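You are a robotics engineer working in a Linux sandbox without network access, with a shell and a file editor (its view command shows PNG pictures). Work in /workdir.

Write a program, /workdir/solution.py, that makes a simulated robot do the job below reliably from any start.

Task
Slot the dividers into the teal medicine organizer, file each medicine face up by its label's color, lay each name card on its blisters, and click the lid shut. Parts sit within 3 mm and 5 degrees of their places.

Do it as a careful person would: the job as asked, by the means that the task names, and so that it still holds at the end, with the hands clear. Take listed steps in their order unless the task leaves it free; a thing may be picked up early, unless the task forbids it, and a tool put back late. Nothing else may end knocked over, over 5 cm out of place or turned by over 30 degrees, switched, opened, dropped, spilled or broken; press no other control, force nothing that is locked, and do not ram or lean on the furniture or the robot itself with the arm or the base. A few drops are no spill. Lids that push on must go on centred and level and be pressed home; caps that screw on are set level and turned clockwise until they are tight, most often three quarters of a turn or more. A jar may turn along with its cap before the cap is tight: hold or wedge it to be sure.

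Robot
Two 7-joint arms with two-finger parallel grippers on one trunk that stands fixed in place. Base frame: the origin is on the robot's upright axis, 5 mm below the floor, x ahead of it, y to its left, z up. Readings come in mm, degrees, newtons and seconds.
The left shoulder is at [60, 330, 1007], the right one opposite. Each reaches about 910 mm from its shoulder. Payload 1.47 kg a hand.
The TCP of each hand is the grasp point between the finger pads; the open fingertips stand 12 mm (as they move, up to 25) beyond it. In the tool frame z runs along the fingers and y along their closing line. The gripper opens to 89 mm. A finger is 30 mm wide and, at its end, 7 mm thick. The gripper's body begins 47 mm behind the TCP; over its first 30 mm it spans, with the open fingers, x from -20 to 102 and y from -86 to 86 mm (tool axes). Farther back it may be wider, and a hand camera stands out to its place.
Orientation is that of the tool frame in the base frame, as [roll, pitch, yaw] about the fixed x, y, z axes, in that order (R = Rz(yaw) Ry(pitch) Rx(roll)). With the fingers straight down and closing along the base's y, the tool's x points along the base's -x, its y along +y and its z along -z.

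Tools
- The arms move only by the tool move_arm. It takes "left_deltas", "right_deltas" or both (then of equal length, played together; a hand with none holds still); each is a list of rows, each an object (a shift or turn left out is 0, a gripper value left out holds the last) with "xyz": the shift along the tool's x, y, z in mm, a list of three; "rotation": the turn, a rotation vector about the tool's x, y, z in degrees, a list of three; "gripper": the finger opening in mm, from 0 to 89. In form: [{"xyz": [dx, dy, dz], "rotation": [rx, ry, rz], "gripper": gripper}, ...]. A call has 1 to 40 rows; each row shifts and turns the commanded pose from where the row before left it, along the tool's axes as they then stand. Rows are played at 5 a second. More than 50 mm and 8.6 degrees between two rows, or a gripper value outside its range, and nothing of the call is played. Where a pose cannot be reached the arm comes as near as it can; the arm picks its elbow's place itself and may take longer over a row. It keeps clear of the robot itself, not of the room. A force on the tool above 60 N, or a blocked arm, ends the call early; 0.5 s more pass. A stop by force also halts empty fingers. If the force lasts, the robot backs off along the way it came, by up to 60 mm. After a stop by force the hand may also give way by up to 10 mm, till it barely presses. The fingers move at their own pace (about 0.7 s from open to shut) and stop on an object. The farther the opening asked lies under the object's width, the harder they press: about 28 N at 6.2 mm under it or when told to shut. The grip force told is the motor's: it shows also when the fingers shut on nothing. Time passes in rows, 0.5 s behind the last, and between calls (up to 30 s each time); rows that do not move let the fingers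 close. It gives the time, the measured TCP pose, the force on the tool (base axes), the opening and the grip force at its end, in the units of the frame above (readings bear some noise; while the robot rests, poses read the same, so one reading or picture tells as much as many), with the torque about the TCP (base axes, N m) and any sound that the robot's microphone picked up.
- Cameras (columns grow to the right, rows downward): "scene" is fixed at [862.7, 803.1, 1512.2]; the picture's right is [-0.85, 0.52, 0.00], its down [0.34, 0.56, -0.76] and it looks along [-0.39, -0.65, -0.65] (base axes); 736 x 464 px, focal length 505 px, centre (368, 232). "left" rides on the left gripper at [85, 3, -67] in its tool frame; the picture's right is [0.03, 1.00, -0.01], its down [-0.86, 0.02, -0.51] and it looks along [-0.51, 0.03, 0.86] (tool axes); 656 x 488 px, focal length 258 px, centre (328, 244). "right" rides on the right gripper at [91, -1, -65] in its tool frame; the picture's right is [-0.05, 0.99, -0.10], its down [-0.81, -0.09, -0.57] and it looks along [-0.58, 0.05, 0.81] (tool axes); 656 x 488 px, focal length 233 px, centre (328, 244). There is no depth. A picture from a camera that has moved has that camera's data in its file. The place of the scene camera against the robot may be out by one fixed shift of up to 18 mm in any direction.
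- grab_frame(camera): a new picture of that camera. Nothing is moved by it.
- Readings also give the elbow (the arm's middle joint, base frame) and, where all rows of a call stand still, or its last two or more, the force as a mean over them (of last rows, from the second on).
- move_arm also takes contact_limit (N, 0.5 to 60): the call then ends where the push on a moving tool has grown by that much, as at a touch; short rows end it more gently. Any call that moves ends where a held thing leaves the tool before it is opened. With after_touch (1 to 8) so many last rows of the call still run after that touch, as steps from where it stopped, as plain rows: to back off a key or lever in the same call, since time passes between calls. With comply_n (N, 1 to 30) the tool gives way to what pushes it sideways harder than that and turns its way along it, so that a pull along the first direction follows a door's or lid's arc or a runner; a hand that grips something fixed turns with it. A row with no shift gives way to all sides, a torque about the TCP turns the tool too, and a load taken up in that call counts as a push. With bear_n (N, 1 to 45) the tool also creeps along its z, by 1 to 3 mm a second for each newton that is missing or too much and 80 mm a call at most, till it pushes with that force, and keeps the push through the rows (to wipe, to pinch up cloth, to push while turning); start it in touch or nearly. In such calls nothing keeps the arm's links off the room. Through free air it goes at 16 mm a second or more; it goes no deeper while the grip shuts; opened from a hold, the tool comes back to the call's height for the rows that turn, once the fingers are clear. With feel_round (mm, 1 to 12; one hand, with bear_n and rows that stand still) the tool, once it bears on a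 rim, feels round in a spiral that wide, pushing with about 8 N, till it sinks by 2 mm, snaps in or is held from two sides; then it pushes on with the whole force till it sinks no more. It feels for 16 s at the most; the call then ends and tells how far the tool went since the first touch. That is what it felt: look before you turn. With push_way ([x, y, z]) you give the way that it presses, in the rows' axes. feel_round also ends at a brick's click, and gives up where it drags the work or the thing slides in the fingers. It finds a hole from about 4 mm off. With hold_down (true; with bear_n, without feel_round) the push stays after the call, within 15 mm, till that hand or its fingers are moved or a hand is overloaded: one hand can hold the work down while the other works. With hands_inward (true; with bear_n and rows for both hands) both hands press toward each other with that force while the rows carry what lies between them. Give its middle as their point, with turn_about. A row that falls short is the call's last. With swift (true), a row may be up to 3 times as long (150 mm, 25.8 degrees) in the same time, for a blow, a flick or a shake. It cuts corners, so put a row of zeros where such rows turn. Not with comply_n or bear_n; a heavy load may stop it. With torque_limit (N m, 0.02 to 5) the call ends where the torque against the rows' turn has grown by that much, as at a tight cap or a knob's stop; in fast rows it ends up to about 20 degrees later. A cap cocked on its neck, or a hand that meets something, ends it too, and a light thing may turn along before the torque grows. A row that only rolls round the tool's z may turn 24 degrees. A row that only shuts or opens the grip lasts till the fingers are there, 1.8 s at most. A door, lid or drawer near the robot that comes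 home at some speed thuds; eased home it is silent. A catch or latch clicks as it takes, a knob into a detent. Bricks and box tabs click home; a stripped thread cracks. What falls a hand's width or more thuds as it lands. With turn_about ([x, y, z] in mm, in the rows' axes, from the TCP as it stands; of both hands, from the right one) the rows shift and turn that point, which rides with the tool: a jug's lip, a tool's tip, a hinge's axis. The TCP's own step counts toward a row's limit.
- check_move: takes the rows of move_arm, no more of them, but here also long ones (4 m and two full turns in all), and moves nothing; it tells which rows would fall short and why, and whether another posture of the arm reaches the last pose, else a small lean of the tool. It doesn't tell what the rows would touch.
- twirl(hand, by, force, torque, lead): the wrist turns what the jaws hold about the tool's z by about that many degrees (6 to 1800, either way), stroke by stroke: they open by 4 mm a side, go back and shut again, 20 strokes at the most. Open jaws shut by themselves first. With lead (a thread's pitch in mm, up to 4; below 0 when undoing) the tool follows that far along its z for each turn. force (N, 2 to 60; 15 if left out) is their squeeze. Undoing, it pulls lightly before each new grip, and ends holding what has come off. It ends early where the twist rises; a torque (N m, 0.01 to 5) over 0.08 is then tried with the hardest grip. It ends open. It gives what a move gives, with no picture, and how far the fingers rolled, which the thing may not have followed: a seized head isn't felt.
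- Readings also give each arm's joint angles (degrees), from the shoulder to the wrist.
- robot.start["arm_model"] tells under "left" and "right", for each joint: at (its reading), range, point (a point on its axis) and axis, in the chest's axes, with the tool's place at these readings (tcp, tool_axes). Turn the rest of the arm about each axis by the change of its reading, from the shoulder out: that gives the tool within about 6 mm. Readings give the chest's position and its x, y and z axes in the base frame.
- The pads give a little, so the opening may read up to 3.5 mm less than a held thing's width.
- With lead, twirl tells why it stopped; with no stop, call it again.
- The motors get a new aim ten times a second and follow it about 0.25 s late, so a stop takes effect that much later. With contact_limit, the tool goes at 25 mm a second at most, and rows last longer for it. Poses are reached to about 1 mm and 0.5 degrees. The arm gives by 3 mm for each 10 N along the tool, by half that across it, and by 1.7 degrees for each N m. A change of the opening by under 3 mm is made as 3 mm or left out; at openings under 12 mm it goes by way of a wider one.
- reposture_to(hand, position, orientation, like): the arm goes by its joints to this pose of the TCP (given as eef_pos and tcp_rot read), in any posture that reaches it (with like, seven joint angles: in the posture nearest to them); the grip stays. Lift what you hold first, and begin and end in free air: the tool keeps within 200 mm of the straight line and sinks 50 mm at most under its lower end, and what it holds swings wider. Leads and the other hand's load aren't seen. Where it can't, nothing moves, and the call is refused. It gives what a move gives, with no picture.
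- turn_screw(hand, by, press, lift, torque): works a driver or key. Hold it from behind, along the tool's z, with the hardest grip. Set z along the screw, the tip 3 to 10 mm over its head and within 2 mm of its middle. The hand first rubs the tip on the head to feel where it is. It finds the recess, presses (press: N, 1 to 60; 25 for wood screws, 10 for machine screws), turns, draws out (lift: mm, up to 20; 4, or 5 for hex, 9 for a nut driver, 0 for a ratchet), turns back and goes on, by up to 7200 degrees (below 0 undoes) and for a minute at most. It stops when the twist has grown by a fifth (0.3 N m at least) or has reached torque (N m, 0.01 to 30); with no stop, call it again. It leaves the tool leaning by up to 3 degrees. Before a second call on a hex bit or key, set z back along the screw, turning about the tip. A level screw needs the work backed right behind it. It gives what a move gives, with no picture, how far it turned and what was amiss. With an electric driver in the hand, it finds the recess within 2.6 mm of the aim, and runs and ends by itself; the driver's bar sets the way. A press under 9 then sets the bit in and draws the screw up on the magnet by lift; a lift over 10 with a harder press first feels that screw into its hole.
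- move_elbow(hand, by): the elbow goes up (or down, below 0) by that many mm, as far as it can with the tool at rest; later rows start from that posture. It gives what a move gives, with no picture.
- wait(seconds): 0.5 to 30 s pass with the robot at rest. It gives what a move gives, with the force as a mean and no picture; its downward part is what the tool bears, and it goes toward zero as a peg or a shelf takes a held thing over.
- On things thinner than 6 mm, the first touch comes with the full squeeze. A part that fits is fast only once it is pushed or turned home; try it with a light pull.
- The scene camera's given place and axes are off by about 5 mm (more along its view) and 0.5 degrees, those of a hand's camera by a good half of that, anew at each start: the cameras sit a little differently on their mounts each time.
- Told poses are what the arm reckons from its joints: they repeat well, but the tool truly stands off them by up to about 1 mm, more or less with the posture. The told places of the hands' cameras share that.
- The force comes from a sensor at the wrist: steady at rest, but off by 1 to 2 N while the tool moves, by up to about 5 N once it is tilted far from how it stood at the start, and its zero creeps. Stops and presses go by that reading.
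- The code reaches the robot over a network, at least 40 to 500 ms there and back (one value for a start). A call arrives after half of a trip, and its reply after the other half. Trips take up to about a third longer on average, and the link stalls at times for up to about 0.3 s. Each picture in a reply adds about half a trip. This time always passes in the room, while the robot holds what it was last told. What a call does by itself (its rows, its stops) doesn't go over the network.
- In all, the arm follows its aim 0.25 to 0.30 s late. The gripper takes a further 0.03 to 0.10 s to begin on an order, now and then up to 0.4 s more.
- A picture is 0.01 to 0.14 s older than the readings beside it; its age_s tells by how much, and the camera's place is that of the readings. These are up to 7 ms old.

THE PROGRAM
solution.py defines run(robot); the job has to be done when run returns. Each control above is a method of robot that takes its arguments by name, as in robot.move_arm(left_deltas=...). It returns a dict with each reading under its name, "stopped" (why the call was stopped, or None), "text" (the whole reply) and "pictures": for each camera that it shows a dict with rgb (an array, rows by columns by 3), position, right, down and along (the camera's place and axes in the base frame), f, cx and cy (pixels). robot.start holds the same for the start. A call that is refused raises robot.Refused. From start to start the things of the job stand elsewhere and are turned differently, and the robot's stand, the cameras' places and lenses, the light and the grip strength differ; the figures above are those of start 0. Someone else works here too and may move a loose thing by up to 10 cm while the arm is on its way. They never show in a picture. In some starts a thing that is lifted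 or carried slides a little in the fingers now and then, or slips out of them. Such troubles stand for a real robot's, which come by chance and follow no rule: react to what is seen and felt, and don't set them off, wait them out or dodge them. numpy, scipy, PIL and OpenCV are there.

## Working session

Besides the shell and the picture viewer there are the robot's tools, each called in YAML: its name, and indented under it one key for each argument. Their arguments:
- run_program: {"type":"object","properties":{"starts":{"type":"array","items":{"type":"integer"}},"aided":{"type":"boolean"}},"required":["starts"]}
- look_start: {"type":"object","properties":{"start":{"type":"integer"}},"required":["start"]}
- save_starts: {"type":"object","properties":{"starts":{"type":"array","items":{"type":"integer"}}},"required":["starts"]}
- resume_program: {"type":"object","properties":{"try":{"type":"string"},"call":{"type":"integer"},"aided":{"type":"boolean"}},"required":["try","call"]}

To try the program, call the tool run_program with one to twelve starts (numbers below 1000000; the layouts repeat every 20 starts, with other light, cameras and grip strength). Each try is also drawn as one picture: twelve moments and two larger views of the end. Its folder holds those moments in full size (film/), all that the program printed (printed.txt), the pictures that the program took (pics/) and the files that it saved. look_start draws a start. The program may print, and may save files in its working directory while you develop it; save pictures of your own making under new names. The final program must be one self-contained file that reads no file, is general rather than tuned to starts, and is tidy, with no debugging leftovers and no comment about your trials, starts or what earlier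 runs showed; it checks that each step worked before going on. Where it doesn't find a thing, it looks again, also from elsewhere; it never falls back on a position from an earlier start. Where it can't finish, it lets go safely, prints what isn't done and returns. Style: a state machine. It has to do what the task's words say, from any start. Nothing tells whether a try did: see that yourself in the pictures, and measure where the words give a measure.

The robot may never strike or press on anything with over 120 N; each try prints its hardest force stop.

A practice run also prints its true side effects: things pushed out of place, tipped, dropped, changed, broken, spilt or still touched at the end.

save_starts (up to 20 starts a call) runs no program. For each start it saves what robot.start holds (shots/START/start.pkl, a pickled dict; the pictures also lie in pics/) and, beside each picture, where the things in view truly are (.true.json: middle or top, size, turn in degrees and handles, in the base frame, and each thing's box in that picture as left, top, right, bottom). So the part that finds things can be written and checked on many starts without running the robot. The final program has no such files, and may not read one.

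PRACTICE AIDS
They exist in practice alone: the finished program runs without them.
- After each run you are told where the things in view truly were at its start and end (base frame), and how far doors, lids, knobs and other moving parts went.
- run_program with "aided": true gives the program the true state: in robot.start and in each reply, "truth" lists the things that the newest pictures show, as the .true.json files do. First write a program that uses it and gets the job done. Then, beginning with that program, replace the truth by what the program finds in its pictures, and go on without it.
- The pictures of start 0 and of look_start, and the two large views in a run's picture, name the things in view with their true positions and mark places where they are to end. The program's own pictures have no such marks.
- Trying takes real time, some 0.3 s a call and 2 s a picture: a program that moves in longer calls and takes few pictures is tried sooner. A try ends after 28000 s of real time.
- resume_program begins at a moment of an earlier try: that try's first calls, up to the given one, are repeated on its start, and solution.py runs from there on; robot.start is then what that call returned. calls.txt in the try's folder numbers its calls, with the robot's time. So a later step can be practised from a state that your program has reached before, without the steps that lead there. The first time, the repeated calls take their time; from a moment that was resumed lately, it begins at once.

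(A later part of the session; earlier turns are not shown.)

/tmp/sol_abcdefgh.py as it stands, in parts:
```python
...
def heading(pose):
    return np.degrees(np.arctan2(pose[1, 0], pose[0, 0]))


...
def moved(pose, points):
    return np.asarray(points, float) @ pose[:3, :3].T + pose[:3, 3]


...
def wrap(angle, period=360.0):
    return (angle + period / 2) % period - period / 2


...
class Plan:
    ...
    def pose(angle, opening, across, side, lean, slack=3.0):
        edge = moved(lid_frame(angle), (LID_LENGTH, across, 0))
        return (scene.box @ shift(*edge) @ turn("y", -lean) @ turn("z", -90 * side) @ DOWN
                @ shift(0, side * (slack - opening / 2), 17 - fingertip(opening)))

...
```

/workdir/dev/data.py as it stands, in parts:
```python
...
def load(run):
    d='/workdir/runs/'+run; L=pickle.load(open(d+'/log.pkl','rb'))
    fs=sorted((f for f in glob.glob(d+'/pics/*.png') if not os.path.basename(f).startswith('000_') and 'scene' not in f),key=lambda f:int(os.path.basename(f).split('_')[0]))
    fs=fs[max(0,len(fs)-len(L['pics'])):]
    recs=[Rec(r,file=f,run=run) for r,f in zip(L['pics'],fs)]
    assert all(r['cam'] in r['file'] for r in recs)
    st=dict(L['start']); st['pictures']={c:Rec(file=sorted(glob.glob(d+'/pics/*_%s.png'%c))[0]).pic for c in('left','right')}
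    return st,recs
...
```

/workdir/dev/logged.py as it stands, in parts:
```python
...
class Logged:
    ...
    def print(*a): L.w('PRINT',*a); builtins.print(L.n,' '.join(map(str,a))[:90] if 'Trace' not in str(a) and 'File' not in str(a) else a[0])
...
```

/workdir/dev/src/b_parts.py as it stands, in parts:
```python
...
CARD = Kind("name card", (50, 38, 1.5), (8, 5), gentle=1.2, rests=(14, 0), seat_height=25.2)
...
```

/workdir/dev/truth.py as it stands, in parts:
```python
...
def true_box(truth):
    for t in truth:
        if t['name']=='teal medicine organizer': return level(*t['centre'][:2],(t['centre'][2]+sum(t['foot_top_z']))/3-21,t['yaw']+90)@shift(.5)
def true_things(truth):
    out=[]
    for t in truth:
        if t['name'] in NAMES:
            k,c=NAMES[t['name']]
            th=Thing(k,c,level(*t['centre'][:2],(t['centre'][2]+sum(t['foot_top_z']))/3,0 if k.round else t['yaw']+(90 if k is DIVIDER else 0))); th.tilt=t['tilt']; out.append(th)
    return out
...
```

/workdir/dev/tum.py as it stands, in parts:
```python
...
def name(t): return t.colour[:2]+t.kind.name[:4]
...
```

run_program:
  starts: [440,441,462,459,455,446,447,452]
  aided: true

```text
start 440: the program ran to its end; ended at 2290 s after 809 calls; force stops 0; side effects: none; picture: runs/035_start440/film.png
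truly, at the start (base frame, mm): teal medicine organizer middle [544.0, 198.0, 846.0], turned -99.0 degrees; white divider middle [505.0, 38.0, 843.0], turned 126.0 degrees; white divider middle [534.0, -9.0, 848.0], turned 126.0 degrees; white divider middle [553.0, -35.0, 848.0], turned 126.0 degrees; white divider middle [571.0, -61.0, 848.0], turned 126.0 degrees; cold and cough carton middle [491.0, 491.0, 837.0], turned 44.0 degrees; antacid tub middle [550.0, 478.0, 841.0], turned -92.0 degrees; lip gel pot middle [611.0, 391.0, 837.0], turned -134.0 degrees; blue blister bundle middle [461.0, 562.0, 836.0], turned 87.0 degrees; cramp relief card middle [665.0, -131.0, 841.0], turned -92.0 degrees; green blister bundle middle [556.0, 554.0, 836.0], turned -50.0 degrees; gas relief card middle [672.0, 27.0, 841.0], turned -92.0 degrees; pink blister bundle middle [499.0, 379.0, 836.0], turned 179.0 degrees; allergy relief card middle [669.0, -52.0, 841.0], turned -92.0 degrees; divider holder middle [543.0, -22.0, 833.0], turned -54.0 degrees; teal medicine organizer lid middle [664.0, 179.0, 936.0], turned to 122.0 degrees (shut 0.0, open 122.0)
truly, at the end (base frame, mm): teal medicine organizer middle [546.0, 192.0, 846.0], turned -98.0 degrees; white divider middle [588.0, 224.0, 847.0], turned 82.0 degrees; white divider middle [516.0, 235.0, 847.0], turned -98.0 degrees; white divider middle [577.0, 150.0, 847.0], turned -98.0 degrees; white divider middle [505.0, 161.0, 847.0], turned -98.0 degrees; cold and cough carton middle [590.0, 263.0, 841.0], turned 82.0 degrees; antacid tub middle [583.0, 188.0, 845.0], turned -87.0 degrees; lip gel pot middle [573.0, 112.0, 841.0], turned -141.0 degrees; blue blister bundle middle [522.0, 272.0, 840.0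], turned -98.0 degrees; cramp relief card middle [665.0, -131.0, 841.0], turned -92.0 degrees; green blister bundle middle [524.0, 208.0, 845.0], turned -98.0 degrees; gas relief card middle [672.0, 27.0, 841.0], turned -92.0 degrees; pink blister bundle middle [500.0, 123.0, 840.0], turned -98.0 degrees; allergy relief card middle [669.0, -52.0, 841.0], turned -92.0 degrees
truly, parts that move: teal medicine organizer lid turns from 0 (shut) to 122 (open) degrees: 122 at the start, 122 to 122 on the way, 122 at the end; scale tare button slides from 0 (shut) to 2 (open) mm: -0 at the start, -0 to -0 on the way, -0 at the end; print key slides from 0 (shut) to 2 (open) mm: -0 at the start, -0 to -0 on the way, -0 at the end; next name key slides from 0 (shut) to 2 (open) mm: -0 at the start, -0 to -0 on the way, -0 at the end; left drawer slides from 0 (shut) to 340 (open) mm: 0 at the start, 0 to 0 on the way, 0 at the end
132 grasp: the blue blister bundle slipped out of the fingers
170 approach: the blue blister bundle is not where it was
213 grasp: the fingers missed the blue blister bundle
267 check: the blue blister bundle is off its place
317 carry: the green blister bundle slipped out of the fingers
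351 approach: the green blister bundle is not where it was
382 approach: the green blister bundle is not where it was
444 check: the red carton is off its place
525 approach: the green blister bundle is not where it was
560 grasp: the hand met something on its way to the green blister bundle
596 grasp: the hand met something on its way to the green blister bundle
665 approach: the green blister bundle is not where it was
698 grasp: the hand met something on its way to the green blister bundle
746 grasp: the fingers missed the green blister bundle
808 Not done: red carton, green blister bundle, blue name card, green name card, pink name car
END n13 bln 427.8 pin 243.1 grn 234.8 yaw 6 tilt 90

start 441: the program ran to its end; ended at 1123 s after 494 calls; force stops 0; side effects: none; picture: runs/035_start441/film.png
truly, at the start (base frame, mm): teal medicine organizer middle [537.0, 139.0, 850.0], turned -90.0 degrees; white divider middle [496.0, -84.0, 852.0], turned 93.0 degrees; white divider middle [497.0, -116.0, 852.0], turned 93.0 degrees; white divider middle [499.0, -148.0, 852.0], turned 93.0 degrees; white divider middle [501.0, -180.0, 852.0], turned 93.0 degrees; cold and cough carton middle [600.0, 419.0, 841.0], turned 138.0 degrees; antacid tub middle [446.0, 296.0, 845.0], turned -154.0 degrees; lip gel pot middle [495.0, 454.0, 841.0], turned 22.0 degrees; blue blister bundle middle [546.0, 498.0, 839.0], turned -180.0 degrees; cramp relief card middle [615.0, -231.0, 844.0], turned -102.0 degrees; green blister bundle middle [436.0, 406.0, 839.0], turned -87.0 degrees; gas relief card middle [650.0, -62.0, 844.0], turned -102.0 degrees; pink blister bundle middle [590.0, 348.0, 839.0], turned -177.0 degrees; allergy relief card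 middle [633.0, -146.0, 844.0], turned -102.0 degrees; divider holder middle [498.0, -132.0, 836.0], turned -87.0 degrees; teal medicine organizer lid middle [658.0, 140.0, 940.0], turned to 122.0 degrees (shut 0.0, open 122.0)
truly, at the end (base frame, mm): teal medicine organizer middle [542.0, 139.0, 850.0], turned -91.0 degrees; white divider middle [580.0, 177.0, 851.0], turned 89.0 degrees; white divider middle [506.0, 103.0, 851.0], turned 89.0 degrees; white divider middle [507.0, 177.0, 851.0], turned 89.0 degrees; white divider middle [579.0, 101.0, 851.0], turned -91.0 degrees; cold and cough carton middle [572.0, 207.0, 845.0], turned 91.0 degrees; antacid tub middle [580.0, 139.0, 849.0], turned -165.0 degrees; lip gel pot middle [578.0, 65.0, 845.0], turned 20.0 degrees; blue blister bundle middle [507.0, 216.0, 843.0], turned 90.0 degrees; cramp relief card middle [615.0, -231.0, 844.0], turned -102.0 degrees; green blister bundle middle [506.0, 140.0, 843.0], turned -90.0 degrees; gas relief card middle [650.0, -62.0, 844.0], turned -102.0 degrees; pink blister bundle middle [506.0, 65.0, 843.0], turned -91.0 degrees; allergy relief card middle [633.0, -146.0, 844.0], turned -102.0 degrees; sponge middle [669.0, 576.0, 845.0]
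truly, parts that move: teal medicine organizer lid turns from 0 (shut) to 122 (open) degrees: 122 at the start, 122 to 122 on the way, 122 at the end; scale tare button slides from 0 (shut) to 2 (open) mm: -0 at the start, -0 to -0 on the way, -0 at the end; thermometer key slides from 0 (shut) to 2 (open) mm: -0 at the start, -0 to -0 on the way, -0 at the end; print key slides from 0 (shut) to 2 (open) mm: -0 at the start, -0 to -0 on the way, -0 at the end; left drawer slides from 0 (shut) to 340 (open) mm: 0 at the start, 0 to 0 on the way, 0 at the end
143 check: the green blister bundle is off its place
191 carry: the blue blister bundle slipped out of the fingers
226 grasp: the hand met something on its way to the blue blister bundle
325 check: the red carton is off its place
363 grasp: the hand met something on its way to the red carton
400 grasp: the hand met something on its way to the red carton
493 Not done: red carton, blue name card, green name card, pink name card, lid
END n13 bln 458.9 grn 247.9 pin 246.4 yaw 11 tilt 0

start 462: the program ran to its end; ended at 897 s after 431 calls; force stops 0; side effects: none; picture: runs/035_start462/film.png
truly, at the start (base frame, mm): teal medicine organizer middle [475.0, 122.0, 842.0], turned -83.0 degrees; white divider middle [462.0, -45.0, 844.0], turned 89.0 degrees; white divider middle [461.0, -77.0, 844.0], turned 89.0 degrees; white divider middle [461.0, -109.0, 844.0], turned 89.0 degrees; white divider middle [464.0, -163.0, 839.0], turned 93.0 degrees; cold and cough carton middle [594.0, 310.0, 833.0], turned -50.0 degrees; antacid tub middle [524.0, 379.0, 837.0], turned -127.0 degrees; lip gel pot middle [431.0, 325.0, 833.0], turned -109.0 degrees; blue blister bundle middle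 [449.0, 452.0, 831.0], turned -35.0 degrees; cramp relief card middle [601.0, -146.0, 835.0], turned -90.0 degrees; green blister bundle middle [654.0, 490.0, 831.0], turned 179.0 degrees; gas relief card middle [601.0, 13.0, 835.0], turned -90.0 degrees; pink blister bundle middle [509.0, 286.0, 831.0], turned 46.0 degrees; allergy relief card middle [601.0, -66.0, 835.0], turned -90.0 degrees; divider holder middle [461.0, -93.0, 828.0], turned -91.0 degrees; teal medicine organizer lid middle [595.0, 137.0, 932.0], turned to 122.0 degrees (shut 0.0, open 122.0)
truly, at the end (base frame, mm): teal medicine organizer middle [475.0, 124.0, 842.0], turned -83.0 degrees; white divider middle [443.0, 83.0, 843.0], turned 97.0 degrees; white divider middle [435.0, 158.0, 843.0], turned 97.0 degrees; white divider middle [516.0, 92.0, 843.0], turned 97.0 degrees; white divider middle [508.0, 166.0, 843.0], turned -83.0 degrees; cold and cough carton middle [491.0, 212.0, 837.0], turned -83.0 degrees; antacid tub middle [512.0, 129.0, 841.0], turned -125.0 degrees; lip gel pot middle [520.0, 55.0, 837.0], turned -113.0 degrees; blue blister bundle middle [431.0, 200.0, 835.0], turned -86.0 degrees; cramp relief card middle [601.0, -146.0, 835.0], turned -90.0 degrees; green blister bundle middle [439.0, 120.0, 835.0], turned 97.0 degrees; gas relief card middle [601.0, 13.0, 835.0], turned -90.0 degrees; pink blister bundle middle [447.0, 47.0, 835.0], turned 97.0 degrees; allergy relief card middle [601.0, -66.0, 835.0], turned -90.0 degrees; softgel blister middle [573.0, -505.0, 824.0], turned -98.0 degrees; softgel blister middle [638.0, -458.0, 824.0], turned -93.0 degrees
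truly, parts that move: teal medicine organizer lid turns from 0 (shut) to 122 (open) degrees: 122 at the start, 122 to 122 on the way, 122 at the end; scale tare button slides from 0 (shut) to 2 (open) mm: -0 at the start, -0 to -0 on the way, -0 at the end; thermometer key slides from 0 (shut) to 1 (open) mm: -0 at the start, -0 to -0 on the way, -0 at the end; print key slides from 0 (shut) to 2 (open) mm: -0 at the start, -0 to -0 on the way, -0 at the end; next name key slides from 0 (shut) to 2 (open) mm: -0 at the start, -0 to -0 on the way, -0 at the end; printer power key slides from 0 (shut) to 2 (open) mm: -0 at the start, -0 to -0 on the way, -0 at the end; left drawer slides from 0 (shut) to 340 (open) mm: 0 at the start, 0 to 0 on the way, 0 at the end
138 check: the blue blister bundle is off its place
185 carry: the green blister bundle slipped out of the fingers
239 check: the green blister bundle is off its place
299 check: the red carton is off its place
430 Not done: red carton, blue name card, green name card, pink name card, lid
END n13 bln 381.0 grn 193.9 pin 188.7 yaw 7 tilt 0

start 459: the program ran to its end; ended at 1565 s after 697 calls; force stops 0; side effects: mc cold was dropped, not set down; picture: runs/035_start459/film.png
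truly, at the start (base frame, mm): teal medicine organizer middle [436.0, 56.0, 847.0], turned -90.0 degrees; white divider middle [431.0, -143.0, 849.0], turned 81.0 degrees; white divider middle [426.0, -175.0, 849.0], turned 81.0 degrees; white divider middle [421.0, -207.0, 849.0], turned 81.0 degrees; white divider middle [416.0, -238.0, 849.0], turned 81.0 degrees; cold and cough carton middle [378.0, 314.0, 838.0], turned -82.0 degrees; antacid tub middle [516.0, 337.0, 842.0], turned -6.0 degrees; lip gel pot middle [526.0, 269.0, 838.0], turned -85.0 degrees; blue blister bundle middle [416.0, 465.0, 836.0], turned 81.0 degrees; cramp relief card middle [610.0, -257.0, 839.0], turned -76.0 degrees; green blister bundle middle [603.0, 422.0, 836.0], turned -109.0 degrees; gas relief card middle [567.0, -87.0, 839.0], turned -76.0 degrees; pink blister bundle middle [389.0, 232.0, 836.0], turned -173.0 degrees; allergy relief card middle [588.0, -172.0, 839.0], turned -76.0 degrees; teal medicine organizer lid middle [556.0, 56.0, 937.0], turned to 122.0 degrees (shut 0.0, open 122.0); divider holder middle [424.0, -191.0, 833.0], turned -99.0 degrees
truly, at the end (base frame, mm): teal medicine organizer middle [431.0, 57.0, 847.0], turned -88.0 degrees; white divider middle [394.0, 93.0, 848.0], turned 92.0 degrees; white divider middle [470.0, 21.0, 848.0], turned 92.0 degrees; white divider middle [470.0, 89.0, 864.0], turned 81.0 degrees; white divider middle [396.0, 18.0, 848.0], turned 91.0 degrees; cold and cough carton middle [473.0, 125.0, 842.0], turned -90.0 degrees; antacid tub middle [467.0, 57.0, 846.0], turned 1.0 degrees; lip gel pot middle [471.0, -18.0, 842.0], turned -93.0 degrees; blue blister bundle middle [393.0, 130.0, 840.0], turned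 92.0 degrees; cramp relief card middle [610.0, -257.0, 839.0], turned -76.0 degrees; green blister bundle middle [395.0, 56.0, 840.0], turned -88.0 degrees; gas relief card middle [567.0, -87.0, 839.0], turned -76.0 degrees; pink blister bundle middle [397.0, -20.0, 840.0], turned -88.0 degrees; allergy relief card middle [588.0, -172.0, 839.0], turned -76.0 degrees; softgel blister middle [633.0, -531.0, 829.0], turned -9.0 degrees; sponge middle [646.0, 558.0, 842.0]
truly, parts that move: teal medicine organizer lid turns from 0 (shut) to 122 (open) degrees: 122 at the start, 122 to 122 on the way, 122 at the end; scale tare button slides from 0 (shut) to 2 (open) mm: -0 at the start, -0 to -0 on the way, -0 at the end; next name key slides from 0 (shut) to 2 (open) mm: -0 at the start, -0 to -0 on the way, -0 at the end; left drawer slides from 0 (shut) to 340 (open) mm: 0 at the start, 0 to 0 on the way, 0 at the end; print key slides from 0 (shut) to 2 (open) mm: -0 at the start, -0 to -0 on the way, -0 at the end; thermometer key slides from 0 (shut) to 1 (open) mm: -0 at the start, -0 to -0 on the way, -0 at the end
169 carry: the green blister bundle slipped out of the fingers
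269 check: the green blister bundle is off its place
328 check: the red carton is off its place
436 hand_over: the fingers missed the red carton
524 grasp: the hand met something on its way to the red carton
696 Not done: red carton, blue name card, green name card, pink name card, lid
END n13 bln 445.0 pin 244.0 grn 223.6 yaw 12 tilt 39

start 455: the program ran to its end; ended at 882 s after 401 calls; force stops 0; side effects: none; picture: runs/035_start455/film.png
truly, at the start (base frame, mm): teal medicine organizer middle [380.0, 94.0, 839.0], turned -78.0 degrees; white divider middle [361.0, -116.0, 841.0], turned 135.0 degrees; white divider middle [383.0, -138.0, 841.0], turned 135.0 degrees; white divider middle [406.0, -161.0, 841.0], turned 135.0 degrees; white divider middle [429.0, -183.0, 841.0], turned 135.0 degrees; cold and cough carton middle [391.0, 269.0, 830.0], turned -140.0 degrees; antacid tub middle [275.0, 350.0, 834.0], turned 85.0 degrees; lip gel pot middle [391.0, 346.0, 830.0], turned -107.0 degrees; blue blister bundle middle [303.0, 257.0, 829.0], turned 51.0 degrees; cramp relief card middle [509.0, -238.0, 834.0], turned -79.0 degrees; green blister bundle middle [499.0, 462.0, 829.0], turned 19.0 degrees; gas relief card middle [476.0, -66.0, 834.0], turned -79.0 degrees; pink blister bundle middle [325.0, 437.0, 829.0], turned 32.0 degrees; allergy relief card middle [492.0, -152.0, 834.0], turned -79.0 degrees; teal medicine organizer lid middle [498.0, 120.0, 930.0], turned to 122.0 degrees (shut 0.0, open 122.0); scale tare button middle [534.0, 326.0, 837.0], slid to -0.0 (shut 0.0, open 2.0)
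truly, at the end (base frame, mm): teal medicine organizer middle [380.0, 94.0, 839.0], turned -77.0 degrees; white divider middle [408.0, 139.0, 840.0], turned -77.0 degrees; white divider middle [425.0, 65.0, 840.0], turned -77.0 degrees; white divider middle [336.0, 122.0, 840.0], turned 103.0 degrees; white divider middle [353.0, 49.0, 840.0], turned 103.0 degrees; cold and cough carton middle [406.0, 167.0, 834.0], turned -77.0 degrees; antacid tub middle [416.0, 103.0, 838.0], turned 102.0 degrees; lip gel pot middle [433.0, 29.0, 834.0], turned -111.0 degrees; blue blister bundle middle [329.0, 159.0, 833.0], turned 103.0 degrees; cramp relief card middle [509.0, -238.0, 834.0], turned -79.0 degrees; green blister bundle middle [345.0, 85.0, 833.0], turned 103.0 degrees; gas relief card middle [476.0, -66.0, 834.0], turned -79.0 degrees; pink blister bundle middle [362.0, 12.0, 833.0], turned 103.0 degrees; allergy relief card middle [492.0, -152.0, 834.0], turned -79.0 degrees; sponge middle [478.0, 584.0, 835.0]; softgel blister middle [587.0, -522.0, 822.0], turned -53.0 degrees
truly, parts that move: teal medicine organizer lid turns from 0 (shut) to 122 (open) degrees: 122 at the start, 122 to 122 on the way, 122 at the end; scale tare button slides from 0 (shut) to 2 (open) mm: -0 at the start, -0 to -0 on the way, -0 at the end; thermometer key slides from 0 (shut) to 2 (open) mm: -0 at the start, -0 to -0 on the way, -0 at the end; print key slides from 0 (shut) to 2 (open) mm: -0 at the start, -0 to -0 on the way, -0 at the end; next name key slides from 0 (shut) to 2 (open) mm: -0 at the start, -0 to -0 on the way, -0 at the end
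55 grasp: the white divider slipped out of the fingers
214 check: the green blister bundle is off its place
272 check: the red carton is off its place
400 Not done: red carton, blue name card, green name card, pink name card, lid
END n13 bln 436.7 pin 209.8 grn 200.7 yaw 2 tilt 0

start 446: the program ran to its end; ended at 967 s after 539 calls; force stops 0; side effects: none; picture: runs/035_start446/film.png
truly, at the start (base frame, mm): teal medicine organizer middle [554.0, 30.0, 843.0], turned -100.0 degrees; white divider middle [487.0, -170.0, 845.0], turned 88.0 degrees; white divider middle [486.0, -202.0, 845.0], turned 88.0 degrees; white divider middle [485.0, -234.0, 845.0], turned 88.0 degrees; white divider middle [484.0, -266.0, 845.0], turned 88.0 degrees; cold and cough carton middle [572.0, 197.0, 834.0], turned 70.0 degrees; antacid tub middle [713.0, 251.0, 838.0], turned 80.0 degrees; lip gel pot middle [650.0, 194.0, 834.0], turned 10.0 degrees; blue blister bundle middle [529.0, 330.0, 833.0], turned -127.0 degrees; cramp relief card middle [574.0, -330.0, 838.0], turned -103.0 degrees; green blister bundle middle [633.0, 415.0, 833.0], turned -158.0 degrees; gas relief card middle [608.0, -181.0, 838.0], turned -103.0 degrees; pink blister bundle middle [648.0, 275.0, 833.0], turned -34.0 degrees; allergy relief card middle [591.0, -256.0, 838.0], turned -103.0 degrees; divider holder middle [486.0, -218.0, 830.0], turned -92.0 degrees; teal medicine organizer lid middle [673.0, 9.0, 933.0], turned to 122.0 degrees (shut 0.0, open 122.0)
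truly, at the end (base frame, mm): teal medicine organizer middle [554.0, 30.0, 843.0], turned -100.0 degrees; white divider middle [525.0, 73.0, 844.0], turned 80.0 degrees; white divider middle [584.0, -14.0, 844.0], turned -101.0 degrees; white divider middle [597.0, 60.0, 844.0], turned -100.0 degrees; white divider middle [513.0, -1.0, 844.0], turned 80.0 degrees; cold and cough carton middle [604.0, 97.0, 838.0], turned 80.0 degrees; antacid tub middle [591.0, 24.0, 842.0], turned 87.0 degrees; lip gel pot middle [577.0, -51.0, 838.0], turned 1.0 degrees; blue blister bundle middle [533.0, 111.0, 837.0], turned -99.0 degrees; cramp relief card middle [531.0, 110.0, 848.0], turned -99.0 degrees; green blister bundle middle [519.0, 36.0, 837.0], turned -99.0 degrees; gas relief card middle [519.0, 36.0, 848.0], turned -100.0 degrees; pink blister bundle middle [506.0, -39.0, 837.0], turned -100.0 degrees; allergy relief card middle [506.0, -37.0, 848.0], turned -100.0 degrees; divider holder middle [486.0, -218.0, 830.0], turned -92.0 degrees
truly, parts that move: teal medicine organizer lid turns from 0 (shut) to 122 (open) degrees: 122 at the start, -0 to 122 on the way, -0 at the end; scale tare button slides from 0 (shut) to 2 (open) mm: -0 at the start, -0 to -0 on the way, -0 at the end; printer power key slides from 0 (shut) to 2 (open) mm: -0 at the start, -0 to -0 on the way, -0 at the end; next name key slides from 0 (shut) to 2 (open) mm: -0 at the start, -0 to -0 on the way, -0 at the end; print key slides from 0 (shut) to 2 (open) mm: -0 at the start, -0 to -0 on the way, -0 at the end; left drawer slides from 0 (shut) to 340 (open) mm: 0 at the start, 0 to 0 on the way, 0 at the end
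176 check: the green blister bundle is off its place
186 carry: the green blister bundle slipped out of the fingers
254 check: the purple tub is off its place
291 check: the red carton is off its place
342 check: the blue name card is off its place
349 grasp: the hand met something on its way to the blue name card
385 grasp: the hand met something on its way to the blue name card
451 check: the pink name card is off its place
489 check: the green name card is off its place
538 The organizer is filled and shut.
END n13 blb 1.6 pib 1.3 pin 1.2 yaw 1 tilt 0

start 447: the program ran to its end; ended at 2502 s after 962 calls; force stops 0; side effects: none; picture: runs/035_start447/film.png
truly, at the start (base frame, mm): teal medicine organizer middle [371.0, -79.0, 840.0], turned -99.0 degrees; white divider middle [308.0, -257.0, 837.0], turned 99.0 degrees; white divider middle [331.0, -307.0, 842.0], turned 98.0 degrees; white divider middle [335.0, -338.0, 842.0], turned 98.0 degrees; white divider middle [340.0, -370.0, 842.0], turned 98.0 degrees; cold and cough carton middle [470.0, 172.0, 831.0], turned 124.0 degrees; antacid tub middle [522.0, 263.0, 835.0], turned 34.0 degrees; lip gel pot middle [463.0, 70.0, 831.0], turned -166.0 degrees; blue blister bundle middle [395.0, 158.0, 830.0], turned 138.0 degrees; cramp relief card middle [438.0, -450.0, 835.0], turned -99.0 degrees; green blister bundle middle [394.0, 255.0, 830.0], turned -25.0 degrees; gas relief card middle [465.0, -281.0, 835.0], turned -99.0 degrees; pink blister bundle middle [360.0, 97.0, 830.0], turned -54.0 degrees; allergy relief card middle [451.0, -366.0, 835.0], turned -99.0 degrees; teal medicine organizer lid middle [491.0, -97.0, 931.0], turned to 122.0 degrees (shut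 0.0, open 122.0); divider holder middle [333.0, -323.0, 827.0], turned -82.0 degrees
truly, at the end (base frame, mm): teal medicine organizer middle [375.0, -82.0, 840.0], turned -99.0 degrees; white divider middle [418.0, -51.0, 841.0], turned -99.0 degrees; white divider middle [406.0, -125.0, 841.0], turned -99.0 degrees; white divider middle [345.0, -39.0, 841.0], turned 81.0 degrees; white divider middle [333.0, -113.0, 841.0], turned 81.0 degrees; cold and cough carton middle [424.0, -16.0, 835.0], turned 81.0 degrees; antacid tub middle [411.0, -89.0, 839.0], turned 29.0 degrees; lip gel pot middle [400.0, -163.0, 836.0], turned -164.0 degrees; blue blister bundle middle [351.0, -2.0, 834.0], turned -99.0 degrees; cramp relief card middle [352.0, 0.0, 845.0], turned -99.0 degrees; green blister bundle middle [339.0, -76.0, 834.0], turned -99.0 degrees; gas relief card middle [339.0, -75.0, 845.0], turned -99.0 degrees; pink blister bundle middle [327.0, -150.0, 834.0], turned -100.0 degrees; allergy relief card middle [327.0, -149.0, 845.0], turned -99.0 degrees; digital thermometer middle [486.0, -514.0, 825.0], turned -99.0 degrees; softgel blister middle [475.0, -646.0, 823.0], turned -80.0 degrees
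truly, parts that move: teal medicine organizer lid turns from 0 (shut) to 122 (open) degrees: 122 at the start, -0 to 122 on the way, -0 at the end; scale tare button slides from 0 (shut) to 2 (open) mm: -0 at the start, -0 to -0 on the way, -0 at the end; thermometer key slides from 0 (shut) to 2 (open) mm: -0 at the start, -0 to -0 on the way, -0 at the end; printer power key slides from 0 (shut) to 2 (open) mm: -0 at the start, -0 to -0 on the way, -0 at the end; next name key slides from 0 (shut) to 2 (open) mm: -0 at the start, -0 to -0 on the way, -0 at the end; left drawer slides from 0 (shut) to 340 (open) mm: 0 at the start, 0 to 0 on the way, 0 at the end; print key slides from 0 (shut) to 2 (open) mm: -0 at the start, -0 to -0 on the way, -0 at the end
161 check: the green blister bundle is off its place
192 carry: the blue blister bundle slipped out of the fingers
281 check: the purple tub is off its place
309 check: the red carton is off its place
351 grasp: the hand met something on its way to the red carton
384 grasp: the hand met something on its way to the red carton
489 check: the purple tub is off its place
514 check: the pink name card is off its place
552 check: the blue name card is off its place
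559 grasp: the hand met something on its way to the blue name card
595 grasp: the hand met something on its way to the blue name card
628 grasp: the hand met something on its way to the blue name card
666 grasp: the hand met something on its way to the blue name card
703 grasp: the hand met something on its way to the blue name card
737 grasp: the hand met something on its way to the blue name card
770 grasp: the hand met something on its way to the blue name card
803 grasp: the hand met something on its way to the blue name card
871 check: the green name card is off its place
878 grasp: the hand met something on its way to the green name card
961 The organizer is filled and shut.
END n13 rec 2.7 bln 2.1 pin 1.9 yaw 1 tilt 0

start 452: the program ran to its end; ended at 2991 s after 1200 calls; force stops 0; side effects: none; picture: runs/035_start452/film.png
truly, at the start (base frame, mm): teal medicine organizer middle [553.0, 94.0, 831.0], turned -82.0 degrees; white divider middle [506.0, -100.0, 833.0], turned 99.0 degrees; white divider middle [512.0, -131.0, 833.0], turned 99.0 degrees; white divider middle [517.0, -163.0, 833.0], turned 99.0 degrees; white divider middle [522.0, -195.0, 833.0], turned 99.0 degrees; cold and cough carton middle [656.0, 273.0, 822.0], turned -148.0 degrees; antacid tub middle [472.0, 398.0, 826.0], turned -178.0 degrees; lip gel pot middle [483.0, 333.0, 822.0], turned -13.0 degrees; blue blister bundle middle [643.0, 473.0, 821.0], turned 157.0 degrees; cramp relief card middle [661.0, -235.0, 825.0], turned -98.0 degrees; green blister bundle middle [579.0, 348.0, 821.0], turned -116.0 degrees; gas relief card middle [683.0, -80.0, 825.0], turned -98.0 degrees; pink blister bundle middle [552.0, 257.0, 821.0], turned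 -163.0 degrees; allergy relief card middle [672.0, -157.0, 825.0], turned -98.0 degrees; divider holder middle [514.0, -147.0, 818.0], turned -81.0 degrees; teal medicine organizer lid middle [673.0, 111.0, 922.0], turned to 122.0 degrees (shut 0.0, open 122.0)
truly, at the end (base frame, mm): teal medicine organizer middle [554.0, 95.0, 831.0], turned -82.0 degrees; white divider middle [523.0, 54.0, 832.0], turned 98.0 degrees; white divider middle [512.0, 128.0, 832.0], turned 98.0 degrees; white divider middle [596.0, 63.0, 832.0], turned -82.0 degrees; white divider middle [586.0, 138.0, 832.0], turned -82.0 degrees; cold and cough carton middle [577.0, 176.0, 826.0], turned -82.0 degrees; antacid tub middle [591.0, 100.0, 830.0], turned -179.0 degrees; lip gel pot middle [601.0, 26.0, 827.0], turned -12.0 degrees; blue blister bundle middle [509.0, 165.0, 825.0], turned 98.0 degrees; cramp relief card middle [661.0, -235.0, 825.0], turned -98.0 degrees; green blister bundle middle [518.0, 91.0, 825.0], turned -82.0 degrees; gas relief card middle [683.0, -80.0, 825.0], turned -98.0 degrees; pink blister bundle middle [522.0, 5.0, 838.0], turned -174.0 degrees; allergy relief card middle [672.0, -157.0, 825.0], turned -98.0 degrees
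truly, parts that move: teal medicine organizer lid turns from 0 (shut) to 122 (open) degrees: 122 at the start, 122 to 122 on the way, 122 at the end; scale tare button slides from 0 (shut) to 2 (open) mm: -0 at the start, -0 to -0 on the way, -0 at the end; thermometer key slides from 0 (shut) to 1 (open) mm: -0 at the start, -0 to -0 on the way, -0 at the end; print key slides from 0 (shut) to 2 (open) mm: -0 at the start, -0 to -0 on the way, -0 at the end; next name key slides from 0 (shut) to 2 (open) mm: -0 at the start, -0 to -0 on the way, -0 at the end
138 check: the green blister bundle is off its place
205 carry: the pink blister bundle slipped out of the fingers
303 check: the red carton is off its place
392 grasp: the hand met something on its way to the red carton
559 grasp: the hand met something on its way to the red carton
617 approach: the pink blister bundle is not where it was
648 grasp: the hand met something on its way to the red carton
814 grasp: the hand met something on its way to the red carton
893 choose: no pink blister bundle is seen where a hand can take it
969 choose: no pink blister bundle is seen where a hand can take it
1045 choose: no pink blister bundle is seen where a hand can take it
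1121 choose: no pink blister bundle is seen where a hand can take it
1199 Not done: red carton, pink blister bundle, blue name card, green name card, pink name card
END n13 bln 428.0 grn 236.8 pin 224.1 yaw 16 tilt 90
```

```bash
cd /workdir/dev; ./F 035_start455 255 330 | grep -v "g 89\|^BOX" | cut -c1-90 | head -32; ./L 035_start455 255 400 | grep "^-- [ad]" | uniq -c; ./F 035_start441 352 364 | grep -v "g 89\|^BOX"; ./F 035_start446 343 350 | grep -v "g 89\|^BOX"; sed -n '/^def gripper_blocks/,/^PADS/p;/^ORGANIZER/,/^$/p;/^RIBS/,/^$/p' src/b_parts.py | head -40
```

```text
255 l n3 389.5 268.9 919.9 | 179.8 -0.1 -140.5 | F -0.2 0.4 -0.2 | g 50.0 o 49.5 0.2
FIT carton 0.57 2 off 93.8 26.7 E [0.1 -1.4 0.1] -0.5
257 l n11 389.9 270.0 865.5 | -179.7 0.2 -140.4 | F -0.4 0.3 -0.4 | g o 49.5 0.0 cont=4
258 l n2 390.2 270.0 858.8 | 179.8 -0.1 -140.4 | F -0.4 0.4 -0.5 | g o 49.5 0.1 cont=3
259 l n3 390.2 269.9 858.9 | 179.8 -0.1 -140.4 | F -0.2 0.5 -0.5 | g 35.5 31.4 o 32.0 0.3
260 l n3 390.2 269.9 858.9 | 179.8 -0.1 -140.4 | F -0.4 0.4 -0.3 | g 35.2 31.2 o 32.0 1.3
261 l n3 390.1 269.9 858.9 | 179.8 -0.1 -140.4 | F -0.5 0.4 -0.2 | g 35.0 31.1 o 32.0 2.7
262 l n4 390.5 270.7 921.5 | 179.9 0.0 -140.4 | F -0.5 0.3 -0.3 | g o 32.0 2.1
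263 l n10 397.9 175.8 925.1 | -176.1 0.2 -77.2 | F -0.5 0.1 -0.4 | g o 32.0 2.1
265 l n2 396.4 175.9 913.4 | -176.0 -0.3 -77.2 | F -0.2 0.1 -0.5 | g o 32.0 1.9
266 l n11 397.2 175.5 864.2 | -176.1 0.2 -76.7 | F -0.4 -0.1 -0.3 | g o 32.0 2.2 cont=4
268 l n2 397.2 175.4 864.4 | -176.1 0.1 -76.7 | F -0.4 0.1 -0.1 | g 35.0 o 34.6 0.0
269 l n5 396.7 176.2 926.1 | -176.1 0.1 -76.7 | F -0.2 0.4 -0.4 | g o 34.6 0.1
271 l n3 337.7 208.7 951.4 | -176.0 0.1 -76.7 | F 0.0 0.1 -0.2 | g o 34.6 0.1
CHK carton 0.76 2 off 0.9 0.3 E [-0.9 -0.7 0.] 0.2
PRINT check: the red carton is off its place
-- drag
273 l n26 398.7 174.8 933.1 | -179.8 0.0 102.9 | F -0.1 0.1 -0.2 | g 0.0 o 0.0 23.4
274 l n12 397.5 176.0 878.3 | 179.7 -0.1 103.3 | F -0.2 0.0 0.3 | g o 0.0 23.1 cont=3
275 l n11 398.1 175.8 870.3 | -179.8 0.0 103.3 | F -0.5 -0.1 0.5 | g o 0.0 22.7 cont=3 STO
276 l n5 398.2 175.8 870.3 | -179.9 0.0 103.4 | F -0.1 0.2 0.3 | g o 0.0 22.8 cont=3 STOP
277 l n4 392.8 166.2 870.3 | 179.9 0.1 103.0 | F 0.4 1.0 2.9 | g o 0.0 21.4 bear=3
278 l n5 391.4 166.3 930.9 | 180 0.1 103.0 | F -0.4 0.0 -0.3 | g o 0.0 21.6
-- search
291 l n12 298.5 540.9 1076.6 | 179.8 -0.2 -78.6 | F -0.1 0.0 -0.3 | g o 88.8 0.0
292 reposture_to {'hand': 'left', 'position': [299.9, 540.1, 1078.5168134854534], 'orienta
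-- drag
305 r n7 393.1 166.5 934.4 | 179.8 -0.1 132.6 | F 0.0 -0.8 1.0 | g 0.0 o 0.0 22.9
306 r n12 393.5 166.6 880.2 | 179.8 -0.1 132.6 | F 0.4 0.1 0.7 | g o 0.0 22.7 cont=3
307 r n11 392.9 167.9 871.3 | 179.9 0.0 132.6 | F 0.0 -0.4 2.1 | g o 0.0 21.7 cont=3 STOP
308 r n5 392.6 166.9 871.4 | 179.7 0.0 132.6 | F 0.6 -1.0 1.4 | g o 0.0 23.1 cont=3 STOP
309 r n6 408.3 170.9 871.3 | -179.3 0.0 133.1 | F 0.0 -0.5 3.5 | g o 0.0 22.3 bear=3
      4 -- drag
-- approach red carton cost 115 lean 15
357 r n17 298.3 -540.2 1089.7 | 180 0.3 18.5 | F -0.1 -0.1 -0.1 | g o 88.7 0.1
358 l n10 503.3 252.2 949.0 | 179.7 -14.8 0.9 | F 0.6 0.0 0.0 | g 66.0 o 66.3 0.0
360 l n3 550.3 205.6 924.1 | -179.8 -15.0 1.2 | F -0.3 0.0 -0.7 | g 66.0 o 66.3 0.0
FIT carton 0.70 2 off 11.5 1.2 E [-0.6 -0.2 0.2] 0.4
362 l n11 561.7 205.6 882.7 | -179.7 -15.1 1.2 | F 0.5 -0.6 0.5 | g o 66.3 0.1 cont=4 STOP
363 l n5 561.7 205.6 882.7 | -179.7 -15.1 1.2 | F 0.7 0.2 0.4 | g o 66.3 0.1 cont=4 STOP
PRINT grasp: the hand met something on its way to the red carton
-- let_go
364 l n13 544.6 205.1 942.3 | -179.8 -15.1 1.3 | F 0.2 0.0 -0.1 | g o 66.3 0.1 cont=12
-- search
343 r n17 300.2 -540.2 1082.4 | -179.7 0.1 1.2 | F 0.0 0.3 -0.5 | g o 40.9 0.2
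344 l n24 473.1 75.9 954.4 | -179.9 0.3 79.0 | F -0.3 0.1 0.4 | g 45.0 o 44.8 0.1
346 l n3 531.7 112.3 928.5 | 179.8 -0.2 79.2 | F -0.1 0.1 0.1 | g 45.0 o 44.8 0.1
FIT name card 0.66 2 off 1.7 0.7 E [0.9 -0.2 0.3] 0.5
348 l n12 532.1 110.5 879.7 | -179.7 0.1 79.2 | F -0.1 0.5 0.9 | g o 44.8 0.6 cont=4 STOP
349 l n3 531.6 110.3 879.8 | -179.7 0.1 79.1 | F 0.0 0.4 0.9 | g o 44.8 0.7 cont=4 STOP
PRINT grasp: the hand met something on its way to the blue name card
-- let_go
350 l n13 531.4 110.6 941.4 | 179.8 -0.2 79.6 | F -0.1 0.1 0.2 | g o 44.8 0.1 cont=12
-- search
ORGANIZER = np.array(
    [block((x - WALL / 2, x + WALL / 2), (-HALF_WIDTH, HALF_WIDTH), (0, RIM))
     for x in (WALL / 2 - HALF_DEPTH, 0, HALF_DEPTH - WALL / 2)]
    + [block((-HALF_DEPTH, HALF_DEPTH), (s * HALF_WIDTH, s * (HALF_WIDTH - WALL)), (0, RIM))
       for s in (-1, 1)])
RIBS = np.array([block(xs, (y - 4.2, y + 4.2), (0, RIM))       # in pairs, they form the slots
RIBS = np.array([block(xs, (y - 4.2, y + 4.2), (0, RIM))       # in pairs, they form the slots
                 for xs in ((-73, -69), (-5.2, 5.2), (69, 73)) for y in SLOTS])
                 for xs in ((-73, -69), (-5.2, 5.2), (69, 73)) for y in SLOTS])
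DOWN = turn("y", 180)
DOWN = turn("y", 180)


def gripper_blocks(opening):
    """Of each finger the pad, back, link and knuckle; then the body, the wrist and the camera."""
    gap, tip = opening / 2, fingertip(opening)
    knuckle = np.array([0, np.interp(opening, (0, 40, 89), (51, 69, 86)),
                        np.interp(opening, (0, 40, 89), (-36, -45, -70))])
    link = knuckle - (0, gap + 14, tip - 38)
    finger = np.array([
        block((-15, 15), (gap, gap + 7), (tip - 37, tip)),
        block((-9, 9), (gap + 7, gap + 15), (tip - 45, tip - 8)),
        shift(*knuckle) @ turn("x", np.degrees(np.arctan2(link[2], link[1])))
        @ block((-8, 8), (-norm(link), 0), (-14, 0)),
        block((-8, 8), (40, knuckle[1]), (knuckle[2] - 30, knuckle[2]))])
    body = [block((-22, 30), (-52, 52), (-80, -45)),
            block((-38, 38), (-52, 52), (-150, -80)),
            block((-42, 42), (-42, 42), (-290, -150)),
            block((-56, -32), (-16, 16), (-115, -77)),
            block((74, 114), (-16, 16), (-95, -60)),
            block((37, 90), (-13, 13), (-125, -85))]
    return np.concatenate([finger, turn("z", 180) @ finger, body])


@dataclass(eq=False)
class Thing:
    kind: Kind
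    colour: str
    pose: np.ndarray
```

```bash
cd /workdir/dev && cat > t_drags.py <<'E'
from vd import *
import re
for run in sorted(os.path.basename(p) for pat in sys.argv[1].split(',') for p in glob.glob('/workdir/runs/'+pat) if os.path.isdir(p)):
    st,recs=load(run); L=[l for l in open('/workdir/runs/%s/log.txt'%run) if re.match(r'\s*\d+\s+[\d.]+ [lr] n',l)]
    for p,l in zip(L,L[1:]):
        if 'bear=' not in l: continue
        n=int(l.split()[0]); f=lambda l:np.array([float(x) for x in l.split()[4:7]+[l.split()[10]]]); a,b=f(p),f(l)
        r0=[r for r in recs if r['n']<n][-3:]; r1=[r for r in recs if r['n']>n][:1]
        if not r1 or not r1[0]['truth']: continue
        def get(rs,pt):
            for r in rs[::-1]:
                B=true_box(r['truth'] or []); T=true_things(r['truth'] or [])
                if B is not None and T:
                    t=min(T,key=lambda t:norm(t.pose[:2,3]-pt[:2])-3*(t.kind is CARD))
                    if norm(t.pose[:2,3]-pt[:2])<30: return B,t
            return None,None
        B0,t0=get(r0,a); B1,t1=get(r1,b)
        if t0 is None or t1 is None: continue
        loc=lambda B,t:moved(inv(B),t.pose[:3,3])[:2]
        print(run[9:],n,t0.kind.name[:7],'t%d'%t0.tilt,'tool',np.round((b-a)[:3]@B0[:3,:2]),round(wrap(b[3]-a[3])),'thing',np.round(loc(B1,t1)-loc(B0,t0)),round(wrap(heading(t1.pose)-heading(t0.pose))),'box',np.round((inv(B0)@B1)[:2,3]))
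E
python3 t_drags.py '035_*,031_*,032_*'; sed -n '/^def fingertip/,/^$/p' src/b_parts.py; ./F 035_start459 420 437 | grep -v "g 89\|^BOX" | cut -c1-90
```

```text
425 283 blister t90 tool [-20.   9.] 0 thing [-20.   9.] -1 box [-0.  0.]
424 133 divider t90 tool [  3. -14.] 1 thing [  4. -13.] -7 box [ 0. -0.]
427 124 divider t90 tool [ -2. -22.] -25 thing [-1. -3.] -1 box [-0. -6.]
427 324 divider t90 tool [ -3. -33.] 0 thing [ -1. -32.] -1 box [0. 0.]
428 506 divider t90 tool [ 5. 23.] 0 thing [ 5. 15.] -3 box [0. 0.]
440 449 carton t0 tool [ 9. -8.] 1 thing [ 5. -6.] 0 box [0. 0.]
440 482 carton t0 tool [-1. 16.] 0 thing [-1. 12.] 0 box [1. 2.]
440 631 carton t0 tool [-17.  -0.] 0 thing [-13.   0.] 0 box [-1. -0.]
440 778 carton t0 tool [ 7. -4.] 0 thing [ 5. -3.] 0 box [ 1. -1.]
441 330 carton t0 tool [-8. -8.] 0 thing [-8. -7.] 0 box [0. 0.]
441 433 carton t0 tool [16.  1.] 0 thing [16.  1.] 0 box [0. 0.]
441 465 carton t0 tool [-17.  -0.] 0 thing [-17.  -0.] 1 box [0. 0.]
447 316 carton t0 tool [15. -8.] 0 thing [14. -7.] 1 box [0. 0.]
447 415 carton t0 tool [-17.   1.] 0 thing [-16.   0.] 0 box [0. 0.]
452 308 carton t0 tool [-9. -8.] 0 thing [-10.  -8.] 1 box [0. 0.]
452 474 carton t0 tool [-2. 16.] 0 thing [-1. 16.] -1 box [0. 0.]
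452 729 carton t0 tool [ 8. -7.] 0 thing [ 8. -7.] 0 box [0. 0.]
455 277 carton t0 tool [-7. -8.] 0 thing [-8. -7.] 0 box [0. 0.]
455 309 carton t0 tool [16.  0.] 0 thing [15. -1.] 0 box [0. 0.]
455 341 carton t0 tool [-0. 15.] 0 thing [-1. 17.] 0 box [0. 0.]
455 372 carton t0 tool [ -1. -15.] 0 thing [ -1. -17.] 0 box [0. 0.]
459 333 carton t0 tool [ 8. -8.] 0 thing [ 8. -7.] 0 box [0. 0.]
459 606 carton t0 tool [-11.  12.] 0 thing [-12.  12.] 0 box [-0.  0.]
459 637 carton t0 tool [-9. -7.] 0 thing [-7. -8.] 0 box [-0.  0.]
459 669 carton t0 tool [14. -0.] 0 thing [14. -0.] 1 box [-0.  0.]
462 306 carton t0 tool [8. 8.] 0 thing [8. 9.] 0 box [0. 0.]
462 339 carton t0 tool [-16.   1.] 0 thing [-16.  -0.] 0 box [0. 0.]
462 371 carton t0 tool [13.  0.] -1 thing [12.  1.] -1 box [0. 0.]
462 403 carton t0 tool [-15.  -0.] 0 thing [-15.  -0.] 1 box [0. 0.]
def fingertip(opening):
    """How far the fingertips stand beyond the tool's point."""
    return np.interp(opening, (0, 10, 20, 35, 50, 70, 89), (25, 25.5, 25.5, 24.9, 23.3, 19, 12.6))

420 l n3 469.3 120.7 861.0 | -179.9 4.7 178.8 | F 0.7 0.3 -0.5 | g 57.5 53.5 o 56.1 3.6
421 l n4 469.2 120.9 922.8 | -179.8 4.7 178.8 | F 0.4 -0.5 -0.9 | g o 56.1 3.8
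-- hand_over
422 l n19 402.0 73.8 975.4 | -159.7 -87.3 -110.3 | F 0.5 0.7 -1.1 | g o 56.1 4.2
423 r n14 402.5 -29.9 978.2 | -92.4 -0.9 -0.2 | F 1.6 -1.5 -0.1 | g 48.0 o 48.0 0.0
424 r n12 401.9 25.1 976.4 | -92.5 -0.9 -0.2 | F 1.4 -2.9 -0.4 | g o 48.4 0.3 cont=4
425 r n3 402.0 33.7 977.1 | -92.6 -0.9 0.4 | F 1.1 -2.9 -0.5 | g o 48.4 0.3 cont=3
426 r n3 402.0 33.0 977.3 | -92.8 -0.9 0.4 | F 1.4 -2.4 -1.9 | g 35.5 31.4 o 31.9 0.8
427 r n3 402.0 33.9 977.1 | -92.6 -1.2 0.4 | F 1.8 -2.9 -1.6 | g 35.2 31.2 o 31.7 1.3
428 r n3 402.0 33.7 977.0 | -92.6 -1.2 0.4 | F 1.5 -2.0 -1.1 | g 35.0 31.1 o 31.7 0.5
429 r n3 402.0 33.6 977.0 | -92.7 -1.2 0.4 | F 1.4 -2.2 -1.1 | g 34.9 30.9 o 30.8 0.3
430 r n3 402.0 33.5 977.1 | -92.6 -0.8 0.4 | F 1.5 -1.9 -0.8 | g 34.7 30.7 o 31.2 0.3
431 r n3 402.0 33.4 977.0 | -92.6 -0.9 0.4 | F 1.2 -2.0 -0.9 | g 34.5 30.5 o 30.4 0.4
432 r n3 402.0 33.4 977.1 | -92.6 -0.9 0.4 | F 1.5 -1.7 -0.4 | g 34.2 30.3 o 30.4 0.0
433 r n3 402.0 33.4 977.1 | -92.7 -0.9 0.4 | F 1.4 -1.5 -0.7 | g 34.1 30.1 o 30.4 0.1
434 r n3 401.9 33.5 976.9 | -92.7 -0.9 0.4 | F 1.6 -1.8 -0.7 | g 33.9 29.9 o 29.7 0.9
435 r n3 402.1 33.4 977.3 | -92.7 -0.9 0.4 | F 1.2 -2.0 -0.8 | g 33.7 29.7 o 29.7 0.1
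436 r n2 402.4 34.2 977.2 | -92.7 -0.9 0.4 | F 1.4 -1.6 -0.1 | g 48.0 o 47.5 0.1
PRINT hand_over: the fingers missed the red carton
-- let_go
437 r n13 402.4 -28.2 980.0 | -92.7 -0.9 0.4 | F 1.2 -1.5 -0.1 | g o 47.5 0.1 cont=12
```

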